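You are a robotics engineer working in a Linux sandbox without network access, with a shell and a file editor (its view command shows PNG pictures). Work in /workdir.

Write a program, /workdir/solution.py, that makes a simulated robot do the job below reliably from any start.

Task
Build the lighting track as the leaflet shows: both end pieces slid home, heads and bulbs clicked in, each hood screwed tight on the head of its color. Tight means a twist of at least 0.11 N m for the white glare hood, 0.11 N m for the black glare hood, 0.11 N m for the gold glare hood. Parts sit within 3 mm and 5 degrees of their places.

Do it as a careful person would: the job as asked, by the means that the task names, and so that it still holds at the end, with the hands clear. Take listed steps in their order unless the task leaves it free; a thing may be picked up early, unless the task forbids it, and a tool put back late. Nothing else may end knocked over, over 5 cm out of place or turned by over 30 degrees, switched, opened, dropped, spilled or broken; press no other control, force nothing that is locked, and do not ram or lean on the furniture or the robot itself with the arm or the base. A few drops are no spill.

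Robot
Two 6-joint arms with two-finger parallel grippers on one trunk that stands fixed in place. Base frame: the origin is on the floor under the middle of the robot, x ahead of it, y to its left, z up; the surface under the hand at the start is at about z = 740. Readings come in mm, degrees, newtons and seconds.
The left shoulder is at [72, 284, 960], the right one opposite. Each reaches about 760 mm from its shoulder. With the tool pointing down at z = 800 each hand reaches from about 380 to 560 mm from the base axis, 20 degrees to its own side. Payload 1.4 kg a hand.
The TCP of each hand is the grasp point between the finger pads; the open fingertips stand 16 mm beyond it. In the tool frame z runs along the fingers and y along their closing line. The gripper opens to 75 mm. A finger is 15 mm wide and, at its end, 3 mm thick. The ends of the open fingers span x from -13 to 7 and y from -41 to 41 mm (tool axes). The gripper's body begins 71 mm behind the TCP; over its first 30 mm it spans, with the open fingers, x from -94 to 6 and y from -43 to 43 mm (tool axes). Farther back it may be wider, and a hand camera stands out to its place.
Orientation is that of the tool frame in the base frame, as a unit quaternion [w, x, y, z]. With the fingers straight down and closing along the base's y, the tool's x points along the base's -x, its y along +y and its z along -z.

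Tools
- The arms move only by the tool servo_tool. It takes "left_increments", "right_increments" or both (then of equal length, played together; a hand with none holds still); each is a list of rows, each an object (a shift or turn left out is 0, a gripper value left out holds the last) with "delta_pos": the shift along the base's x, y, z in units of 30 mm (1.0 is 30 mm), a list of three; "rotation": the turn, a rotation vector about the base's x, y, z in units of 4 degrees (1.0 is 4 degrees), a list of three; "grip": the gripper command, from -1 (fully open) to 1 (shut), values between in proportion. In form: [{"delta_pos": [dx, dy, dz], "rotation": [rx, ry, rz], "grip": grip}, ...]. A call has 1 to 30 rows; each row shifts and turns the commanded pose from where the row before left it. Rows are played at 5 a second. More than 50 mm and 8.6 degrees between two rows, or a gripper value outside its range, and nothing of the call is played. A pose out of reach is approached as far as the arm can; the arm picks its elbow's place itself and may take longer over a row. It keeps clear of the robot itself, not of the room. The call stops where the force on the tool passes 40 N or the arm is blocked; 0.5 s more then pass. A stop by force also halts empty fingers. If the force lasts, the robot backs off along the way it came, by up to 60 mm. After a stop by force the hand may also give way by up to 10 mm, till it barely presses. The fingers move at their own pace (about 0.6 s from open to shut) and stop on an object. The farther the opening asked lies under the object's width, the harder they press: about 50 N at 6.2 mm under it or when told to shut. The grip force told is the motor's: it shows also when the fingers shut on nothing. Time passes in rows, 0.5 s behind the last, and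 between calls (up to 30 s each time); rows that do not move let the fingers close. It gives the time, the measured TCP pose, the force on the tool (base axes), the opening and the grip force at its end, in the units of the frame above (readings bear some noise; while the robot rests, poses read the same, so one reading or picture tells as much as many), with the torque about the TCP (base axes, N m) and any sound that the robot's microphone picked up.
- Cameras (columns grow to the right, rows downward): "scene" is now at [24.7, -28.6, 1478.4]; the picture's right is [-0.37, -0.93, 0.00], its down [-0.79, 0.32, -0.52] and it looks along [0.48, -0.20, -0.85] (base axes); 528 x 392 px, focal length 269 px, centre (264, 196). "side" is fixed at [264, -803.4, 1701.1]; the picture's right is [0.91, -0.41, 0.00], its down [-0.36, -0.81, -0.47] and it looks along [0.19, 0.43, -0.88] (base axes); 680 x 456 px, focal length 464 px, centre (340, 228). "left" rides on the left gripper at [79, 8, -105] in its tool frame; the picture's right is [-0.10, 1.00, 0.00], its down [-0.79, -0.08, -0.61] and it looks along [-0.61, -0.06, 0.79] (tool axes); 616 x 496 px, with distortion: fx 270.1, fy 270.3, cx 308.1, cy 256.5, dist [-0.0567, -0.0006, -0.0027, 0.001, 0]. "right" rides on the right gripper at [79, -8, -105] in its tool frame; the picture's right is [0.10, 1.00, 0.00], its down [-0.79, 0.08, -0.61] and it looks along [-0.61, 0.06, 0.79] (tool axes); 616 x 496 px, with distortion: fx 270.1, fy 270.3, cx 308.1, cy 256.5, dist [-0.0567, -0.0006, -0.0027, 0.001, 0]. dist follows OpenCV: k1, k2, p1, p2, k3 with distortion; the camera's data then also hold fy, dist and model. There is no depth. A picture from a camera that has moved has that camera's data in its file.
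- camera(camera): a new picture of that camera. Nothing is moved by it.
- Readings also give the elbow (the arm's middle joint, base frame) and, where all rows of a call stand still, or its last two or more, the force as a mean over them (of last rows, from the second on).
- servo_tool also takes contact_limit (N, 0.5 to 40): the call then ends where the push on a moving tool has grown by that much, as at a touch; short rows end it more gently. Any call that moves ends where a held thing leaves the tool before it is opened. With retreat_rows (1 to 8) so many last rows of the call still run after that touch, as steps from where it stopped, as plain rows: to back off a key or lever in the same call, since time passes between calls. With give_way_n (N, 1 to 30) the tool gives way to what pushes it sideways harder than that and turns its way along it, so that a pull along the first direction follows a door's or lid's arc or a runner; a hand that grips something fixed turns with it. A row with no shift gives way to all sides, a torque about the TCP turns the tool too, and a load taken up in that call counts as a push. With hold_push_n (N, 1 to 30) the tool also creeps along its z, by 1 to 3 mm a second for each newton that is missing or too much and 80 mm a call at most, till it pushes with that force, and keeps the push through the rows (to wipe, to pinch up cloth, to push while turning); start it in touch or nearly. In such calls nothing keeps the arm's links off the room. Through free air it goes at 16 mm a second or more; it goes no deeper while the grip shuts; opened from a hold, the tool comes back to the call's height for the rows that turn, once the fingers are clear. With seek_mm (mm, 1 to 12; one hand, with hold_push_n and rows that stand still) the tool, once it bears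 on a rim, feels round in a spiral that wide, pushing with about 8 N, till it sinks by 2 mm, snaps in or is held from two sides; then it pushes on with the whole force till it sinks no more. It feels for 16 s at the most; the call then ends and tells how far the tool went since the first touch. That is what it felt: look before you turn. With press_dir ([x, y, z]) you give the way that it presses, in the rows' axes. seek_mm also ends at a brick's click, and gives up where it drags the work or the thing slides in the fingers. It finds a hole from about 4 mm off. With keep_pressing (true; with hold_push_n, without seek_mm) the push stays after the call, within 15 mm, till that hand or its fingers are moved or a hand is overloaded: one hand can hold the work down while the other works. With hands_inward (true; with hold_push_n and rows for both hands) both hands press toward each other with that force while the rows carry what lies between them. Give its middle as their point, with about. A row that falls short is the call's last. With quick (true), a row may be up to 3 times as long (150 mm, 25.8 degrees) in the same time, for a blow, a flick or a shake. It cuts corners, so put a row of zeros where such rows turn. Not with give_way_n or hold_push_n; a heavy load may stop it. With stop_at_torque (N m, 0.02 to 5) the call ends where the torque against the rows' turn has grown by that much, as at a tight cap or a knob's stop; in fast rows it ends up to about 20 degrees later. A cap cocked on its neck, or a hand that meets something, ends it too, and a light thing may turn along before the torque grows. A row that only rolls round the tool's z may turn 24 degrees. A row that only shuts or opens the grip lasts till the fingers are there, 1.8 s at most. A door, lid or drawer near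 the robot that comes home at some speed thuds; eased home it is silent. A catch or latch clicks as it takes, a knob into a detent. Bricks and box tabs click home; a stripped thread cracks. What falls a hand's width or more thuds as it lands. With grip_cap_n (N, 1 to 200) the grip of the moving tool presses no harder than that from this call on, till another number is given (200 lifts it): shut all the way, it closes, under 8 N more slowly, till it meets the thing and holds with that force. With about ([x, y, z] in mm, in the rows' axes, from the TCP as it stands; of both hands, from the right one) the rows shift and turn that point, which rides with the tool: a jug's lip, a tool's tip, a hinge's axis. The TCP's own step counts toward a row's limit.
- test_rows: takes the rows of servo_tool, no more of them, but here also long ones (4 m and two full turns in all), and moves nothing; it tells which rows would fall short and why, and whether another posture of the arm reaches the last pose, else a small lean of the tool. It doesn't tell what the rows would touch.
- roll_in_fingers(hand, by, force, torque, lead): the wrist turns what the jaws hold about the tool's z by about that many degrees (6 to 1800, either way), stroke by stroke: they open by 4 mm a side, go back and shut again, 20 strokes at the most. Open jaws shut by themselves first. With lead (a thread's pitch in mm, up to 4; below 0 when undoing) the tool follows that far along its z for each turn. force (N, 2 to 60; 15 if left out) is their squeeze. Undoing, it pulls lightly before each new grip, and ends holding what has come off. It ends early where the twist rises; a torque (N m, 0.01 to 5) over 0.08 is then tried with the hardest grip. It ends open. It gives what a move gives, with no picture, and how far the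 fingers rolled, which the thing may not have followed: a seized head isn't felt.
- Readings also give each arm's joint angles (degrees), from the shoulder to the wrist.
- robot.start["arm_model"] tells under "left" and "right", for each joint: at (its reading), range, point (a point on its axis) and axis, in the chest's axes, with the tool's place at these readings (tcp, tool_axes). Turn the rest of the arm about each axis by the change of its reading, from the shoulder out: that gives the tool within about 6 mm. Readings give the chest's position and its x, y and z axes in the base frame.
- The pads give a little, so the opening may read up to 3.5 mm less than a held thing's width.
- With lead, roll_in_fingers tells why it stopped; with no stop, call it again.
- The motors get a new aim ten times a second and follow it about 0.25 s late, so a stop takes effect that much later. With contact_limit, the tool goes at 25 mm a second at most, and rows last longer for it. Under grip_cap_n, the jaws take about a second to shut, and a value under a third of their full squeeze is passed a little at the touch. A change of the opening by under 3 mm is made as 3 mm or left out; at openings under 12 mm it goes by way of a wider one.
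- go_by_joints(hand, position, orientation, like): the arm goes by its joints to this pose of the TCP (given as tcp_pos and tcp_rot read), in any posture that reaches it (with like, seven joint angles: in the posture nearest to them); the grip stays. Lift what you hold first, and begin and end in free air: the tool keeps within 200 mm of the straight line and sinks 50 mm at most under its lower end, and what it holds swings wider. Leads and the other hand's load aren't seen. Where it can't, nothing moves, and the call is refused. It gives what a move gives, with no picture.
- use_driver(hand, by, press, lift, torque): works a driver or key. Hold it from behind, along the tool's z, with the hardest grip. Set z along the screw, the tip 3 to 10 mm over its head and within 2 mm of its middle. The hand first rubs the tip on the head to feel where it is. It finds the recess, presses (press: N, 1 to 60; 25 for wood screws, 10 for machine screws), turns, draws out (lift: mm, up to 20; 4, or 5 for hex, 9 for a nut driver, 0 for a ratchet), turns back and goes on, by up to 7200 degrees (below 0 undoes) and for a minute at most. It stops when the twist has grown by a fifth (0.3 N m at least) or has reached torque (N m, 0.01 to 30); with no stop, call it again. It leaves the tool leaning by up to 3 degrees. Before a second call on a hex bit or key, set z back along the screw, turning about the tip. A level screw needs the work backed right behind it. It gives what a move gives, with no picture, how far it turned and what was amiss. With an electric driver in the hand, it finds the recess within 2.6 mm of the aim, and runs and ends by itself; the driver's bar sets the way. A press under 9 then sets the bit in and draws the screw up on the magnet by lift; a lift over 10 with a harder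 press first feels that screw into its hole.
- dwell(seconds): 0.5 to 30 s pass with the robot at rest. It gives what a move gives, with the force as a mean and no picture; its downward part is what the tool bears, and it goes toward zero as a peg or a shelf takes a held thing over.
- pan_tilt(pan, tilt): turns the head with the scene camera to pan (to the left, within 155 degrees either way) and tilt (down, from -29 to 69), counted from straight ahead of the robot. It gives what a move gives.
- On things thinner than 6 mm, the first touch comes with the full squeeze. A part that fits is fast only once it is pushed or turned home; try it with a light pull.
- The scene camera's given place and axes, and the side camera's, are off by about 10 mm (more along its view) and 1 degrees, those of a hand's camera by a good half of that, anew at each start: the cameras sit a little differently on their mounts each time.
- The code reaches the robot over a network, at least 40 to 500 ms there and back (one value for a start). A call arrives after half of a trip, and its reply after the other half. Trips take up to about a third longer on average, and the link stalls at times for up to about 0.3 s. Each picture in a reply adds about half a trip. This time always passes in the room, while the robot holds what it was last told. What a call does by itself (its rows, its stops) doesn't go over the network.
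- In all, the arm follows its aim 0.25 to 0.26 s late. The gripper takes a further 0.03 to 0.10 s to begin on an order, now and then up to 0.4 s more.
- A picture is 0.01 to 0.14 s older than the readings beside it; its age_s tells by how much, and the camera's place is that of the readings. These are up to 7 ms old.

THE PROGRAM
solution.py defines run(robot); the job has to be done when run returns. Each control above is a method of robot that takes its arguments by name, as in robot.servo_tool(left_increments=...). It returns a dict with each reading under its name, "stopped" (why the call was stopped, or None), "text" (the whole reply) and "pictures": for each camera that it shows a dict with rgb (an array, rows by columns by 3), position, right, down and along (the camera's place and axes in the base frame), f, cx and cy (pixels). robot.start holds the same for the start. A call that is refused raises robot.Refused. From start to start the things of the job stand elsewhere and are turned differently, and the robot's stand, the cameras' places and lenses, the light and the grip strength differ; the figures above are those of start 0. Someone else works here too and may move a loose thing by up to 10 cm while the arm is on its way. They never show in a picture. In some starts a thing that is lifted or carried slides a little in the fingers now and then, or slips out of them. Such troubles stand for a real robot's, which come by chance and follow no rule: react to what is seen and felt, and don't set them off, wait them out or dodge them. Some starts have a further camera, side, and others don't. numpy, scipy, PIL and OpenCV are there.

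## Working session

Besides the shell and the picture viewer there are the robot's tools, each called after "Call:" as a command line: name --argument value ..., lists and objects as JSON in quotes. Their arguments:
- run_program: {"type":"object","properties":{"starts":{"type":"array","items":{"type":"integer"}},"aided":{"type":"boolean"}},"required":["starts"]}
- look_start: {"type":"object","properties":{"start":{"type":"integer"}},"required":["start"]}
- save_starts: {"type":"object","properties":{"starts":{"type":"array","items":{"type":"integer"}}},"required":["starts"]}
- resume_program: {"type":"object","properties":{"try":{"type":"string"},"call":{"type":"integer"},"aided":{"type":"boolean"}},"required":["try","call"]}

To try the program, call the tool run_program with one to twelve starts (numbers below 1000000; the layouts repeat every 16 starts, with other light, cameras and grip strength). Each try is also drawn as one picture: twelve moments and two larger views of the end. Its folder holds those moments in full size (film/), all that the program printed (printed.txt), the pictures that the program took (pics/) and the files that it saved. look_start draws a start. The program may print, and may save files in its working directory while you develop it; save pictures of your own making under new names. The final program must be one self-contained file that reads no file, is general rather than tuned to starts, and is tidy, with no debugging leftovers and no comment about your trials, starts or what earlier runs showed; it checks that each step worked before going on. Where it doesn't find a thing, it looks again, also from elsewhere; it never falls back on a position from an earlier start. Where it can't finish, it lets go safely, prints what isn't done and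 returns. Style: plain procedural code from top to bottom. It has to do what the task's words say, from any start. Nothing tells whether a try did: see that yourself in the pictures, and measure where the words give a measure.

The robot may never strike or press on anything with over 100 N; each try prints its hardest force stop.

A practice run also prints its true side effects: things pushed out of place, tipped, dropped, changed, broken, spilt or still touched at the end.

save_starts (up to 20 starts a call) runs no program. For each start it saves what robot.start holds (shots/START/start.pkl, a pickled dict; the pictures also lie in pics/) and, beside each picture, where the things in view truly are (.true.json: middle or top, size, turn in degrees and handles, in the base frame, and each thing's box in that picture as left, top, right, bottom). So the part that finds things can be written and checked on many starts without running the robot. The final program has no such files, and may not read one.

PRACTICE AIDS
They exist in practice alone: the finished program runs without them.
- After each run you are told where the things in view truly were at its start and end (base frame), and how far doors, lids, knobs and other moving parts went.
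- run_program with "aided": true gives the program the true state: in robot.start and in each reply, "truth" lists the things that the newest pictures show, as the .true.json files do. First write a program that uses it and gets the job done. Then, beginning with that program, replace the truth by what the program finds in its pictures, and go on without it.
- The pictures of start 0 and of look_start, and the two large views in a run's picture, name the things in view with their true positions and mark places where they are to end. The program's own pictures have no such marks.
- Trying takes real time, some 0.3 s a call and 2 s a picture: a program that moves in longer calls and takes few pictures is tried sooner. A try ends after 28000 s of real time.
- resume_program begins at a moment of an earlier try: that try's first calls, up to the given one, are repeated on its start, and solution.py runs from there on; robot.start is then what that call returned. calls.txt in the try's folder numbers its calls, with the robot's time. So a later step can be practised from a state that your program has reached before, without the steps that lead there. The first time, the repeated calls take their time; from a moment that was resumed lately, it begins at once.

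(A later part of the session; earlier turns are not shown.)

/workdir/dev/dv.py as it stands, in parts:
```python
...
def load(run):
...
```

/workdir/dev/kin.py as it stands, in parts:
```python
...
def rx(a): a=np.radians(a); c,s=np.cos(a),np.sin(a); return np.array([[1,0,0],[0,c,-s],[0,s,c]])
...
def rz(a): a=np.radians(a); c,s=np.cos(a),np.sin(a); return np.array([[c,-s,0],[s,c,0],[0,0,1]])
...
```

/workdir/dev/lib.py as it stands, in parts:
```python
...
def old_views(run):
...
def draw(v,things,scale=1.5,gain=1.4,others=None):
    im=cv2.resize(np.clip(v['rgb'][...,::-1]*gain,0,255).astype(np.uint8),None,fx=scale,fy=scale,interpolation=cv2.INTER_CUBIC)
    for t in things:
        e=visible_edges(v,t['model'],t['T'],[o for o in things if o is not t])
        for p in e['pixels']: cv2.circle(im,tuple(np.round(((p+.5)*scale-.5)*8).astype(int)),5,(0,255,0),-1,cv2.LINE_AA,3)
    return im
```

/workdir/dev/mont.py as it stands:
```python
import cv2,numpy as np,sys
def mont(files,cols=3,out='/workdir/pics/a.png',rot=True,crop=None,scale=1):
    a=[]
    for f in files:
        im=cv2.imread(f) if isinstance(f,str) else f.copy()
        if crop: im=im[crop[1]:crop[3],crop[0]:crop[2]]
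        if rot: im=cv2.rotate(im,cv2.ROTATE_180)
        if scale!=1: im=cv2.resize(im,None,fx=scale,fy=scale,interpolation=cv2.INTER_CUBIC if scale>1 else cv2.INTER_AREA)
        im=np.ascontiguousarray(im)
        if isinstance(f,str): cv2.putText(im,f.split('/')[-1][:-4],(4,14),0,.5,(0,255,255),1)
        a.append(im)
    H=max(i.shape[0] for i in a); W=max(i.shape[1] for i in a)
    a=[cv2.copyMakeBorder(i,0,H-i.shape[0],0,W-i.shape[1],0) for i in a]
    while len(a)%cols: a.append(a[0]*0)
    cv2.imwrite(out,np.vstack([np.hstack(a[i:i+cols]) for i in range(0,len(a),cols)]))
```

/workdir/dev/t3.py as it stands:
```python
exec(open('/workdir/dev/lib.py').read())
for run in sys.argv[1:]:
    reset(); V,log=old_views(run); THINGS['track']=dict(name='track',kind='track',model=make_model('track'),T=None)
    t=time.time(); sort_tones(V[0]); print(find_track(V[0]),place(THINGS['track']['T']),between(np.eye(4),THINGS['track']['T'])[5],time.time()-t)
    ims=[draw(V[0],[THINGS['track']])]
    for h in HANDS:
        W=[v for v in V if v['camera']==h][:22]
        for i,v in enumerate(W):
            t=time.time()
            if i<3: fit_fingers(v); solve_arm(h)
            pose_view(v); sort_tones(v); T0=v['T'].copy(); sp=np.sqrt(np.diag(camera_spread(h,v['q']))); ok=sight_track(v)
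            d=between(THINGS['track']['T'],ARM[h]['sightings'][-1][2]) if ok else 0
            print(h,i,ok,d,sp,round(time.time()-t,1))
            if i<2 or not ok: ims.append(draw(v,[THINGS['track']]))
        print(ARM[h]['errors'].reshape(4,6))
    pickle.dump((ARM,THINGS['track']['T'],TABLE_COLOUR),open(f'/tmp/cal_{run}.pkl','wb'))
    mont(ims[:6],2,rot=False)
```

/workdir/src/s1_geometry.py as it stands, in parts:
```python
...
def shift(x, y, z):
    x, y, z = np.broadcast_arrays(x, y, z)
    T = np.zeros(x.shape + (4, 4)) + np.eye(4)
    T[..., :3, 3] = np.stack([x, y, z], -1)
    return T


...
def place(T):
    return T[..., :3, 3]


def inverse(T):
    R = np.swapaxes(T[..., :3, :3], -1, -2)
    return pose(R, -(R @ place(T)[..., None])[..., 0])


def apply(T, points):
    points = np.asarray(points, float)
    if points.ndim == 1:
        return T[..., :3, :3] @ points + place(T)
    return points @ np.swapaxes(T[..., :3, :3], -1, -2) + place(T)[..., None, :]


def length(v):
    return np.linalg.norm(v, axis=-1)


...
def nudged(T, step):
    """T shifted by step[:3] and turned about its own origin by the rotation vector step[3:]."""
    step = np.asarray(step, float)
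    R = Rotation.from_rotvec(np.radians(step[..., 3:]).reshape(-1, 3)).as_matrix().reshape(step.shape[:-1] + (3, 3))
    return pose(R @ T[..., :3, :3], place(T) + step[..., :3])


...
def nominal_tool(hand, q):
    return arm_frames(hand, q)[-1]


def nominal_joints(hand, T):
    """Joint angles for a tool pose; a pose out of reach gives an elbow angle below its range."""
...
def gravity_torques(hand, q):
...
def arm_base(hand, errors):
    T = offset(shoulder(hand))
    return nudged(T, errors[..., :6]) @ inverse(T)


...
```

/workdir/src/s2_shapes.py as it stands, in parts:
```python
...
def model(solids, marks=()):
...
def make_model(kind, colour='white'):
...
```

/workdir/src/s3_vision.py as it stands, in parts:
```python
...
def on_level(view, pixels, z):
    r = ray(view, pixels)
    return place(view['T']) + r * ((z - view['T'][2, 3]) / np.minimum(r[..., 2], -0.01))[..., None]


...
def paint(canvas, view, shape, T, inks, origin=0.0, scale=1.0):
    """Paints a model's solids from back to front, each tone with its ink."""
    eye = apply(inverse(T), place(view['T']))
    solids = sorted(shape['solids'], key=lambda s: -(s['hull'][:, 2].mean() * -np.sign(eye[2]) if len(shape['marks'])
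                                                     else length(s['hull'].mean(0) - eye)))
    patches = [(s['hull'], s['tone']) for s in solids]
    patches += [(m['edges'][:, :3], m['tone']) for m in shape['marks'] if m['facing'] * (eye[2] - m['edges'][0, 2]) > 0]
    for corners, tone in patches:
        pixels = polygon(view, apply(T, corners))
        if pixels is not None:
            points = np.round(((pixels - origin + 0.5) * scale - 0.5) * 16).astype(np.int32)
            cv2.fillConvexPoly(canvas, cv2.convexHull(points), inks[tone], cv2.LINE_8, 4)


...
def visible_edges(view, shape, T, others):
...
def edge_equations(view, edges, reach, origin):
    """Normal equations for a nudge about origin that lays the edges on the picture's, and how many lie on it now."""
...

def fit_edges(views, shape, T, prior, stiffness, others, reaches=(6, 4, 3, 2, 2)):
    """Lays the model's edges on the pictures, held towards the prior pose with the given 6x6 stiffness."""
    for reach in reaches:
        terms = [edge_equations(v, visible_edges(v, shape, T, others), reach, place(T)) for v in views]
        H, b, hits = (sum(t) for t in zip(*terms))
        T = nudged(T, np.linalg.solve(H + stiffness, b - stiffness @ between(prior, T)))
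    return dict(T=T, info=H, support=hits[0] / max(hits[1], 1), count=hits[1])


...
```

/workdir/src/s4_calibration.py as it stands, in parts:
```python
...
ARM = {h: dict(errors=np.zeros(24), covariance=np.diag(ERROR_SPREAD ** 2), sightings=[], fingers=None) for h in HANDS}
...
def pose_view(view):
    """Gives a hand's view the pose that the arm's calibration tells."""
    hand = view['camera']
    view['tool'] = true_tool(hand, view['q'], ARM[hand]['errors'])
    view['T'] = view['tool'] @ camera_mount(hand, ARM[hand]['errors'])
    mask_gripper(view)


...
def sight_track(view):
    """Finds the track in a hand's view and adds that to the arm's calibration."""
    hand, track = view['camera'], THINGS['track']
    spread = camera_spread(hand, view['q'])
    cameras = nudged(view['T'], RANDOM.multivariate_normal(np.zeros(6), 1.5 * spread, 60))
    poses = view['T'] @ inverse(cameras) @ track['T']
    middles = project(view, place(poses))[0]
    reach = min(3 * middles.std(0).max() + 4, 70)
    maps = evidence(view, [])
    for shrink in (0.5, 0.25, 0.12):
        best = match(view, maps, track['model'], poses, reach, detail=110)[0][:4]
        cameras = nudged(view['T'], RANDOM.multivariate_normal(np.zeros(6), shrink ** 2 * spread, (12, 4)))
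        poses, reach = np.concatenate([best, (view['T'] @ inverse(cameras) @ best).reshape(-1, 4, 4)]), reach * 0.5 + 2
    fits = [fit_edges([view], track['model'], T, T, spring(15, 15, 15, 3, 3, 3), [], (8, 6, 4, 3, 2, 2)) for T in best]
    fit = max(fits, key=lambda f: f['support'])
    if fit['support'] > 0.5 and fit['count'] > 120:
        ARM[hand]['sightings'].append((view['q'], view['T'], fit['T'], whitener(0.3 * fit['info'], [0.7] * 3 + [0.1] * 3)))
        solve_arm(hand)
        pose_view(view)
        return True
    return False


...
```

```bash
cd /workdir/dev; python - <<'EOF'
import re
p='/workdir/src/s3_vision.py'; s=open(p).read()
a=s.index("    solids = sorted(shape['solids'], key"); b=s.index("    patches = [(s['hull']")
s=s[:a]+"    solids = sorted(shape['solids'], key=lambda s: -abs(s['hull'][:, 2].mean() - eye[2]))\n"+s[b:]
s=s.replace('''def fit_edges(views, shape, T, prior, stiffness, others, reaches=(6, 4, 3, 2, 2)):
    """Lays the model's edges on the pictures, held towards the prior pose with the given 6x6 stiffness."""
    for reach in reaches:
        terms = [edge_equations(v, visible_edges(v, shape, T, others), reach, place(T)) for v in views]
        H, b, hits = (sum(t) for t in zip(*terms))
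''','''def fit_edges(view, shape, T, prior, stiffness, others, reaches=(6, 4, 3, 2, 2)):
    """Lays the model's edges on the picture, held towards the prior pose with the given 6x6 stiffness."""
    for reach in reaches:
        H, b, hits = edge_equations(view, visible_edges(view, shape, T, others), reach, place(T))
''')
open(p,'w').write(s)
p='/workdir/src/s4_calibration.py'; s=open(p).read()
s=s.replace("fit_edges([view],","fit_edges(view,")
open(p,'w').write(s)
EOF
(python t3.py 005_start6 > /tmp/o6.txt &) ; python t3.py 005_start19 | awk 'NR<=6 || /False/ || /^ ?\[/'; awk 'NR<=6 || /False/ || /^ ?\[/' /tmp/o6.txt
cat > t4.py <<'EOF'
exec(open('/workdir/dev/lib.py').read())
run='005_start3'; A,TT,TC=pickle.load(open(f'/tmp/cal_{run}.pkl','rb')); ARM.update(A); V,log=old_views(run)
body=dict(model=model([box(-140,140,-380,380,850,900,'black',step=8)]),T=arm_base('left',ARM['left']['errors']))
lf=dict(model=make_model('leaflet'),T=shift(785,90,873)@rz(-90)@rx(63))
ims=[]
for i in (55,56,27,13): v=V[i]; pose_view(v); ims.append(draw(v,[body,lf],1.4,1.7))
ims.append(draw(V[0],[body,lf],1.7))
V2,_=old_views('004_start3')
print(len(V2))
for v in V2[:1]: pose_view(v); ims.append(draw(v,[body,lf],1.4,1.3))
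mont(ims,2,rot=False)
EOF
python t4.py
```

```text
True [400.44  82.22 740.  ] 0.4786929966086918 0.4014451503753662
left 0 True [ 2.45  6.19 -7.31  2.58  3.3   2.38] [23.55 29.78 23.96  4.04  4.96  4.68] 1.0
left 1 True [-1.12 -2.3  -1.88  0.61  0.78  0.16] [6.13 4.32 3.99 0.85 1.14 0.2 ] 0.9
left 2 True [-1.03 -1.37  0.33 -0.26  0.32 -0.26] [2.22 1.78 1.92 0.39 0.52 0.18] 0.8
left 3 True [ 1.87  0.57  0.04  0.11 -0.3   0.07] [1.85 1.32 1.22 0.27 0.37 0.16] 0.7
left 4 True [-1.46 -0.04 -1.05  0.07  0.18 -0.06] [1.51 1.08 1.22 0.25 0.33 0.16] 0.6
[[-26.57  10.02   0.47  -0.    -0.83   0.11]
 [ -0.24   0.01  -0.14  -3.71  -0.8   -2.87]
 [  0.    -0.01  -0.01  -0.05   0.13  -0.08]
 [  5.54   8.13  -6.01  -0.01   0.15  -0.22]]
[[-2.56  5.62 -2.72 -0.26 -1.16  0.19]
 [ 0.43 -0.03 -0.04  0.86 -0.62  3.94]
 [-0.   -0.    0.    0.1  -0.08  0.13]
 [ 0.74  2.57  1.32 -0.26 -0.59  0.35]]
19
```

View /workdir/pics/a.png

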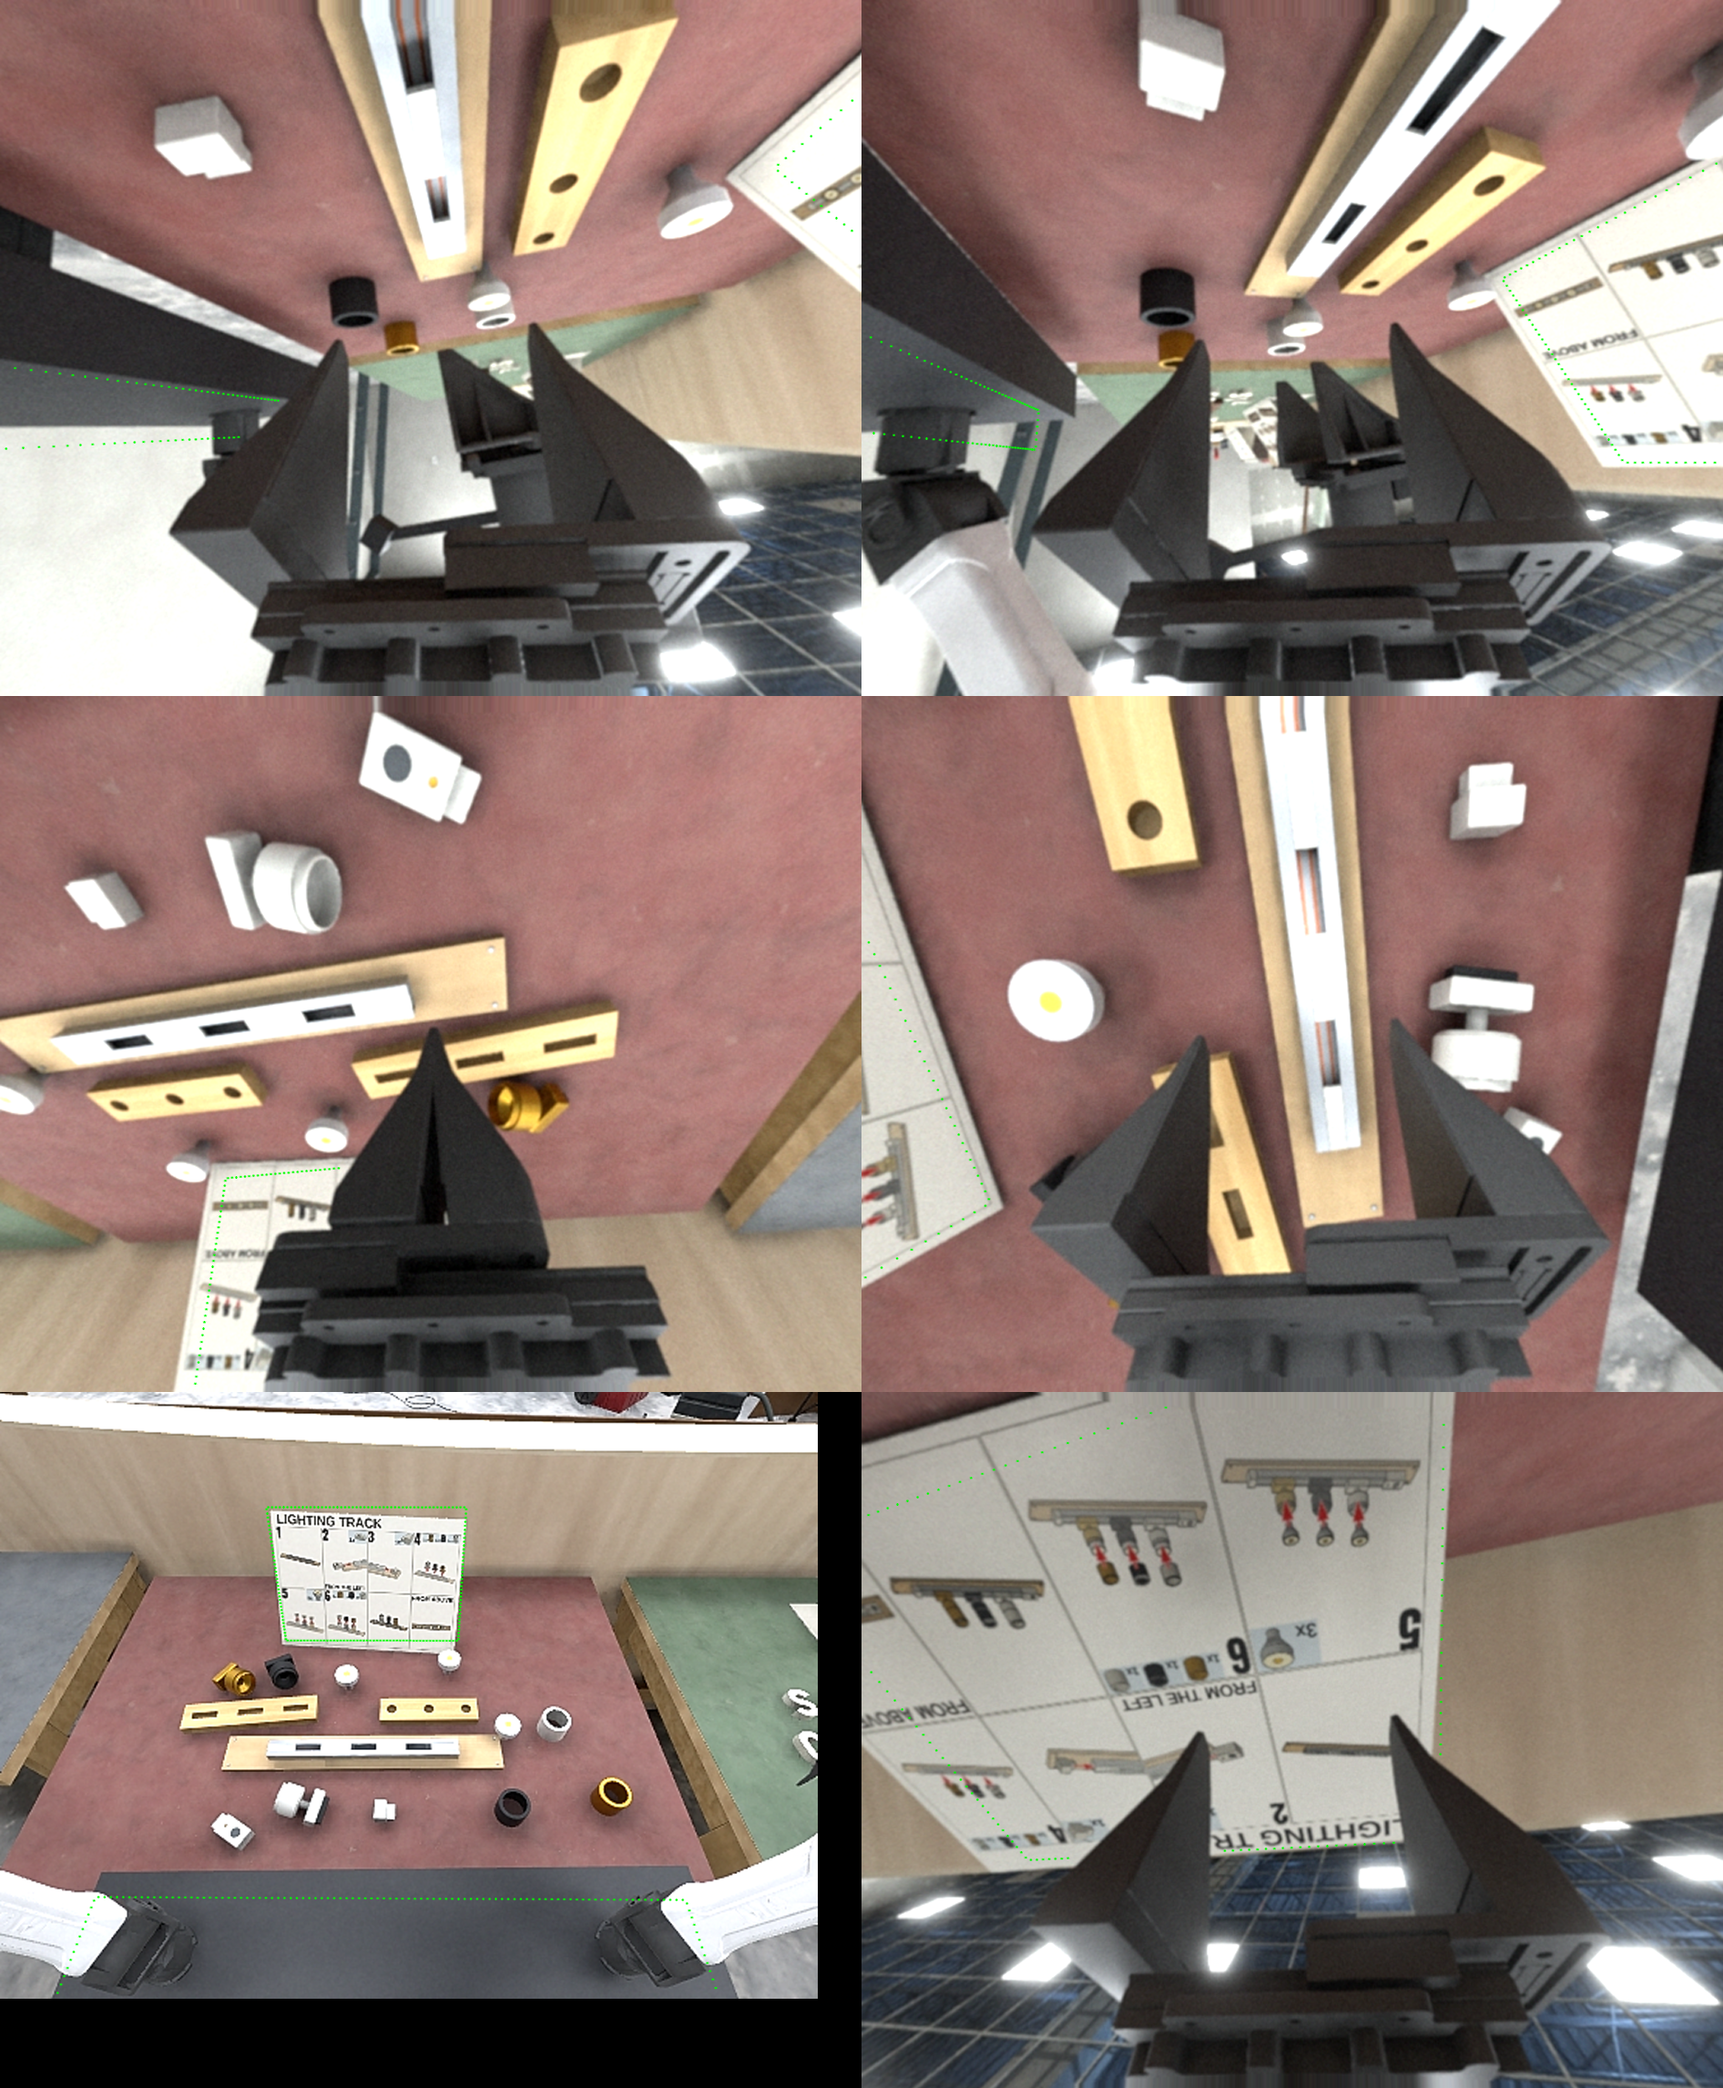

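```bash
cd /workdir/dev; cat /tmp/o6.txt | awk 'NR<=4 || /False/ || /^ ?\[/'; cat > t4.py <<'EOF'
exec(open('/workdir/dev/lib.py').read())
run='005_start3'; A,TT,TC=pickle.load(open(f'/tmp/cal_{run}.pkl','rb')); ARM.update(A); V,log=old_views(run); V2,_=old_views('004_start3')
P={0:(V[55],1.4),1:(V[56],1.4),2:(V[27],1.4),3:(V[13],1.4),4:(V[0],1.7),5:(V2[0],1.4)}
for k,(v,s) in P.items():
    if k!=4: pose_view(v)
def tri(obs):
    A=np.zeros((3,3)); b=np.zeros(3); L=[]
    for x,y in obs:
        x,y=x/.9175,y/.9175; k=int(x//946)+2*int(y//764); v,s=P[k]; r=ray(v,[(x%946)/s,(y%764)/s]); M=np.eye(3)-np.outer(r,r); A+=M; b+=M@place(v['T']); L.append((M,place(v['T'])))
    X=np.linalg.solve(A,b); return X,[round(length(M@(X-c)),1) for M,c in L]
X,e=tri([(1083,420),(693,1878)]); print('chest',X,e,apply(inverse(arm_base('left',ARM['left']['errors'])),X),apply(inverse(arm_base('right',ARM['right']['errors'])),X))
v=V[56]; r=ray(v,[167.4,294.3]); print(place(v['T'])+r*(X[1]-v['T'][1,3])/r[1])
print(on_level(V[0],[66,310.4],X[2]))
print('br',tri([(735,178),(1497,276),(463,1665)])); print('bl',tri([(1010,1216),(283,1657)])); print('tr',tri([(1614,470),(470,1527)])); print('tl',tri([(1443,1862),(272,1520)]))
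for p in [(153,1588),(596,1588),(5,1885),(715,1878)]: print(on_level(V[0],[p[0]/.9175/1.7,(p[1]/.9175-1528)/1.7],740))
EOF
python t4.py
```

```text
True [456.53 -20.65 740.  ] -0.4307310068393397 0.4270906448364258
left 0 True [ -5.21 -10.32  -1.76  -0.96   3.76   2.24] [27.13 30.31 28.12  3.6   5.32  4.64] 1.1
left 1 True [ 1.53 -3.21  1.34 -0.46 -0.47 -0.18] [3.49 2.7  2.7  0.6  0.64 0.32] 1.1
left 2 True [ 2.11  1.51  0.17  0.25 -0.44 -0.05] [2.38 1.44 2.12 0.29 0.47 0.18] 0.9
[[-7.32 10.98 -0.56 -0.01 -1.67 -0.31]
 [ 0.7   0.74  0.2  -1.77  1.44 -1.12]
 [ 0.   -0.01 -0.02 -0.05  0.37 -0.35]
 [-1.02 -6.64  6.94  0.03  0.14  0.26]]
[[-7.44 10.78 -0.97 -0.34 -0.56 -0.17]
 [-0.38 -0.57  0.26 -0.76 -1.02  0.84]
 [ 0.   -0.01 -0.01  0.03 -0.11  0.47]
 [-3.29  0.95 -3.96  0.29 -0.29  0.29]]
chest [ 164.55 -397.69  861.97] [np.float64(8.3), np.float64(8.3)] [ 182.05 -421.59  859.9 ] [ 164.82 -416.19  860.81]
[ 154.29 -397.69  797.07]
[161.08 434.14 861.97]
br (array([ 680.67, -119.99,  739.29]), [np.float64(1.7), np.float64(5.0), np.float64(4.0)])
bl (array([705.74, 307.79, 739.93]), [np.float64(3.7), np.float64(3.7)])
tr (array([ 810.61, -120.62, 1006.81]), [np.float64(2.7), np.float64(2.7)])
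tl (array([ 839.29,  290.09, 1006.52]), [np.float64(2.2), np.float64(2.2)])
[953.78 711.11 740.  ]
[ 955.13 -508.23  740.  ]
[187.4  685.41 740.  ]
[ 199.9  -517.68  740.  ]
```

```bash
cd /workdir/dev
cat > t5.py <<'EOF'
exec(open('/workdir/dev/lib.py').read())
for run in ['005_start3','005_start6','005_start19']:
    log=pickle.load(open(f'/workdir/runs/{run}/log.pkl','rb'))
    for h in HANDS:
        q=lambda r:np.delete(r[h+'_joint angles'],2)
        def data(d0):
            C=nudged(nominal_tool(h,q(log[0][2])),d0); out=[]
            for i,(n,kw,rep) in enumerate(log):
                if h+'_increments' in kw:
                    for r in kw[h+'_increments']:
                        P=C; C=nudged(C,np.r_[np.array(r.get('delta_pos',[0,0,0]))*30,np.array(r.get('rotation',[0,0,0]))*4])
                    if log[i+1][0]=='dwell' and 'delta_pos' in r:
                        qc=nominal_joints(h,C); out.append(np.r_[qc-q(log[i+1][2]),qc-nominal_joints(h,P),gravity_torques(h,qc),q(log[i+1][2])-q(rep)])
            return np.array(out).reshape(-1,4,6)
        def fit(d0):
            D=data(d0); R=[];X=[]
            for j in range(6):
                k=abs(D[:,1,j])>.3; A=np.c_[np.sign(D[k,1,j]),D[k,2,j]+1e-9]; x=np.linalg.lstsq(A,D[k,0,j],rcond=1e-6)[0]; X.append(np.r_[x,(D[k,0,j]-A@x).std()]); R.append(np.r_[D[k,0,j]-A@x,np.zeros((~k).sum())])
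            return np.concatenate(R),np.array(X),D
        d0=least_squares(lambda d:fit(d)[0],np.zeros(6),diff_step=1e-3).x; R,X,D=fit(d0)
        print(run,h,'d0',d0,'creep',abs(D[:,3]).max(0)); print(X.T)
EOF
python t5.py
```

```text
005_start3 left d0 [-1.54  0.43  0.66  0.04 -0.03 -0.04] creep [0.2 0.4 1.6 1.3 1.1 2. ]
[[ 0.07  0.25  0.05  0.23  0.5   0.48]
 [-0.   -0.05  0.06 -0.17 -0.7  -0.13]
 [ 0.18  0.21  0.37  0.23  0.1   0.21]]
005_start3 right d0 [ 0.75 -0.23 -0.05  0.16 -0.31 -0.05] creep [0.3 0.5 0.9 2.4 1.5 1.6]
[[ 0.06  0.4   0.31  0.44  0.52  0.58]
 [ 0.    0.02 -0.04 -0.12 -0.9   0.78]
 [ 0.16  0.3   0.53  0.55  0.26  0.17]]
005_start6 left d0 [-0.74  0.19  0.72 -0.04 -0.06  0.08] creep [0.1 0.3 0.6 1.6 1.2 1.6]
[[ 0.01  0.31  0.11  0.41  0.44  0.55]
 [ 0.   -0.02  0.01 -0.11 -0.23 -8.09]
 [ 0.13  0.22  0.33  0.27  0.17  0.15]]
005_start6 right d0 [-0.87 -0.7   0.42  0.05  0.01  0.02] creep [0.1 0.3 0.5 2.  1.3 1.7]
[[ 0.09  0.33  0.12  0.36  0.44  0.51]
 [ 0.   -0.02  0.05 -0.42 -1.03  8.61]
 [ 0.12  0.2   0.4   0.29  0.13  0.15]]
005_start19 left d0 [-0.58 -0.64  0.43 -0.02 -0.06  0.05] creep [0.2 0.6 1.  1.4 1.3 2. ]
[[ 0.02  0.27  0.05  0.24  0.56  0.47]
 [-0.   -0.01 -0.01 -0.22 -0.78 -1.32]
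 [ 0.12  0.21  0.34  0.28  0.08  0.15]]
005_start19 right d0 [ 0.12  0.08  0.56 -0.06  0.02  0.06] creep [0.2 0.4 0.8 2.3 1.4 1.7]
[[ 0.01  0.38  0.41  0.74  0.45  0.43]
 [ 0.   -0.   -0.03  0.35 -0.72 -5.27]
 [ 0.09  0.25  0.37  0.25  0.09  0.15]]
```

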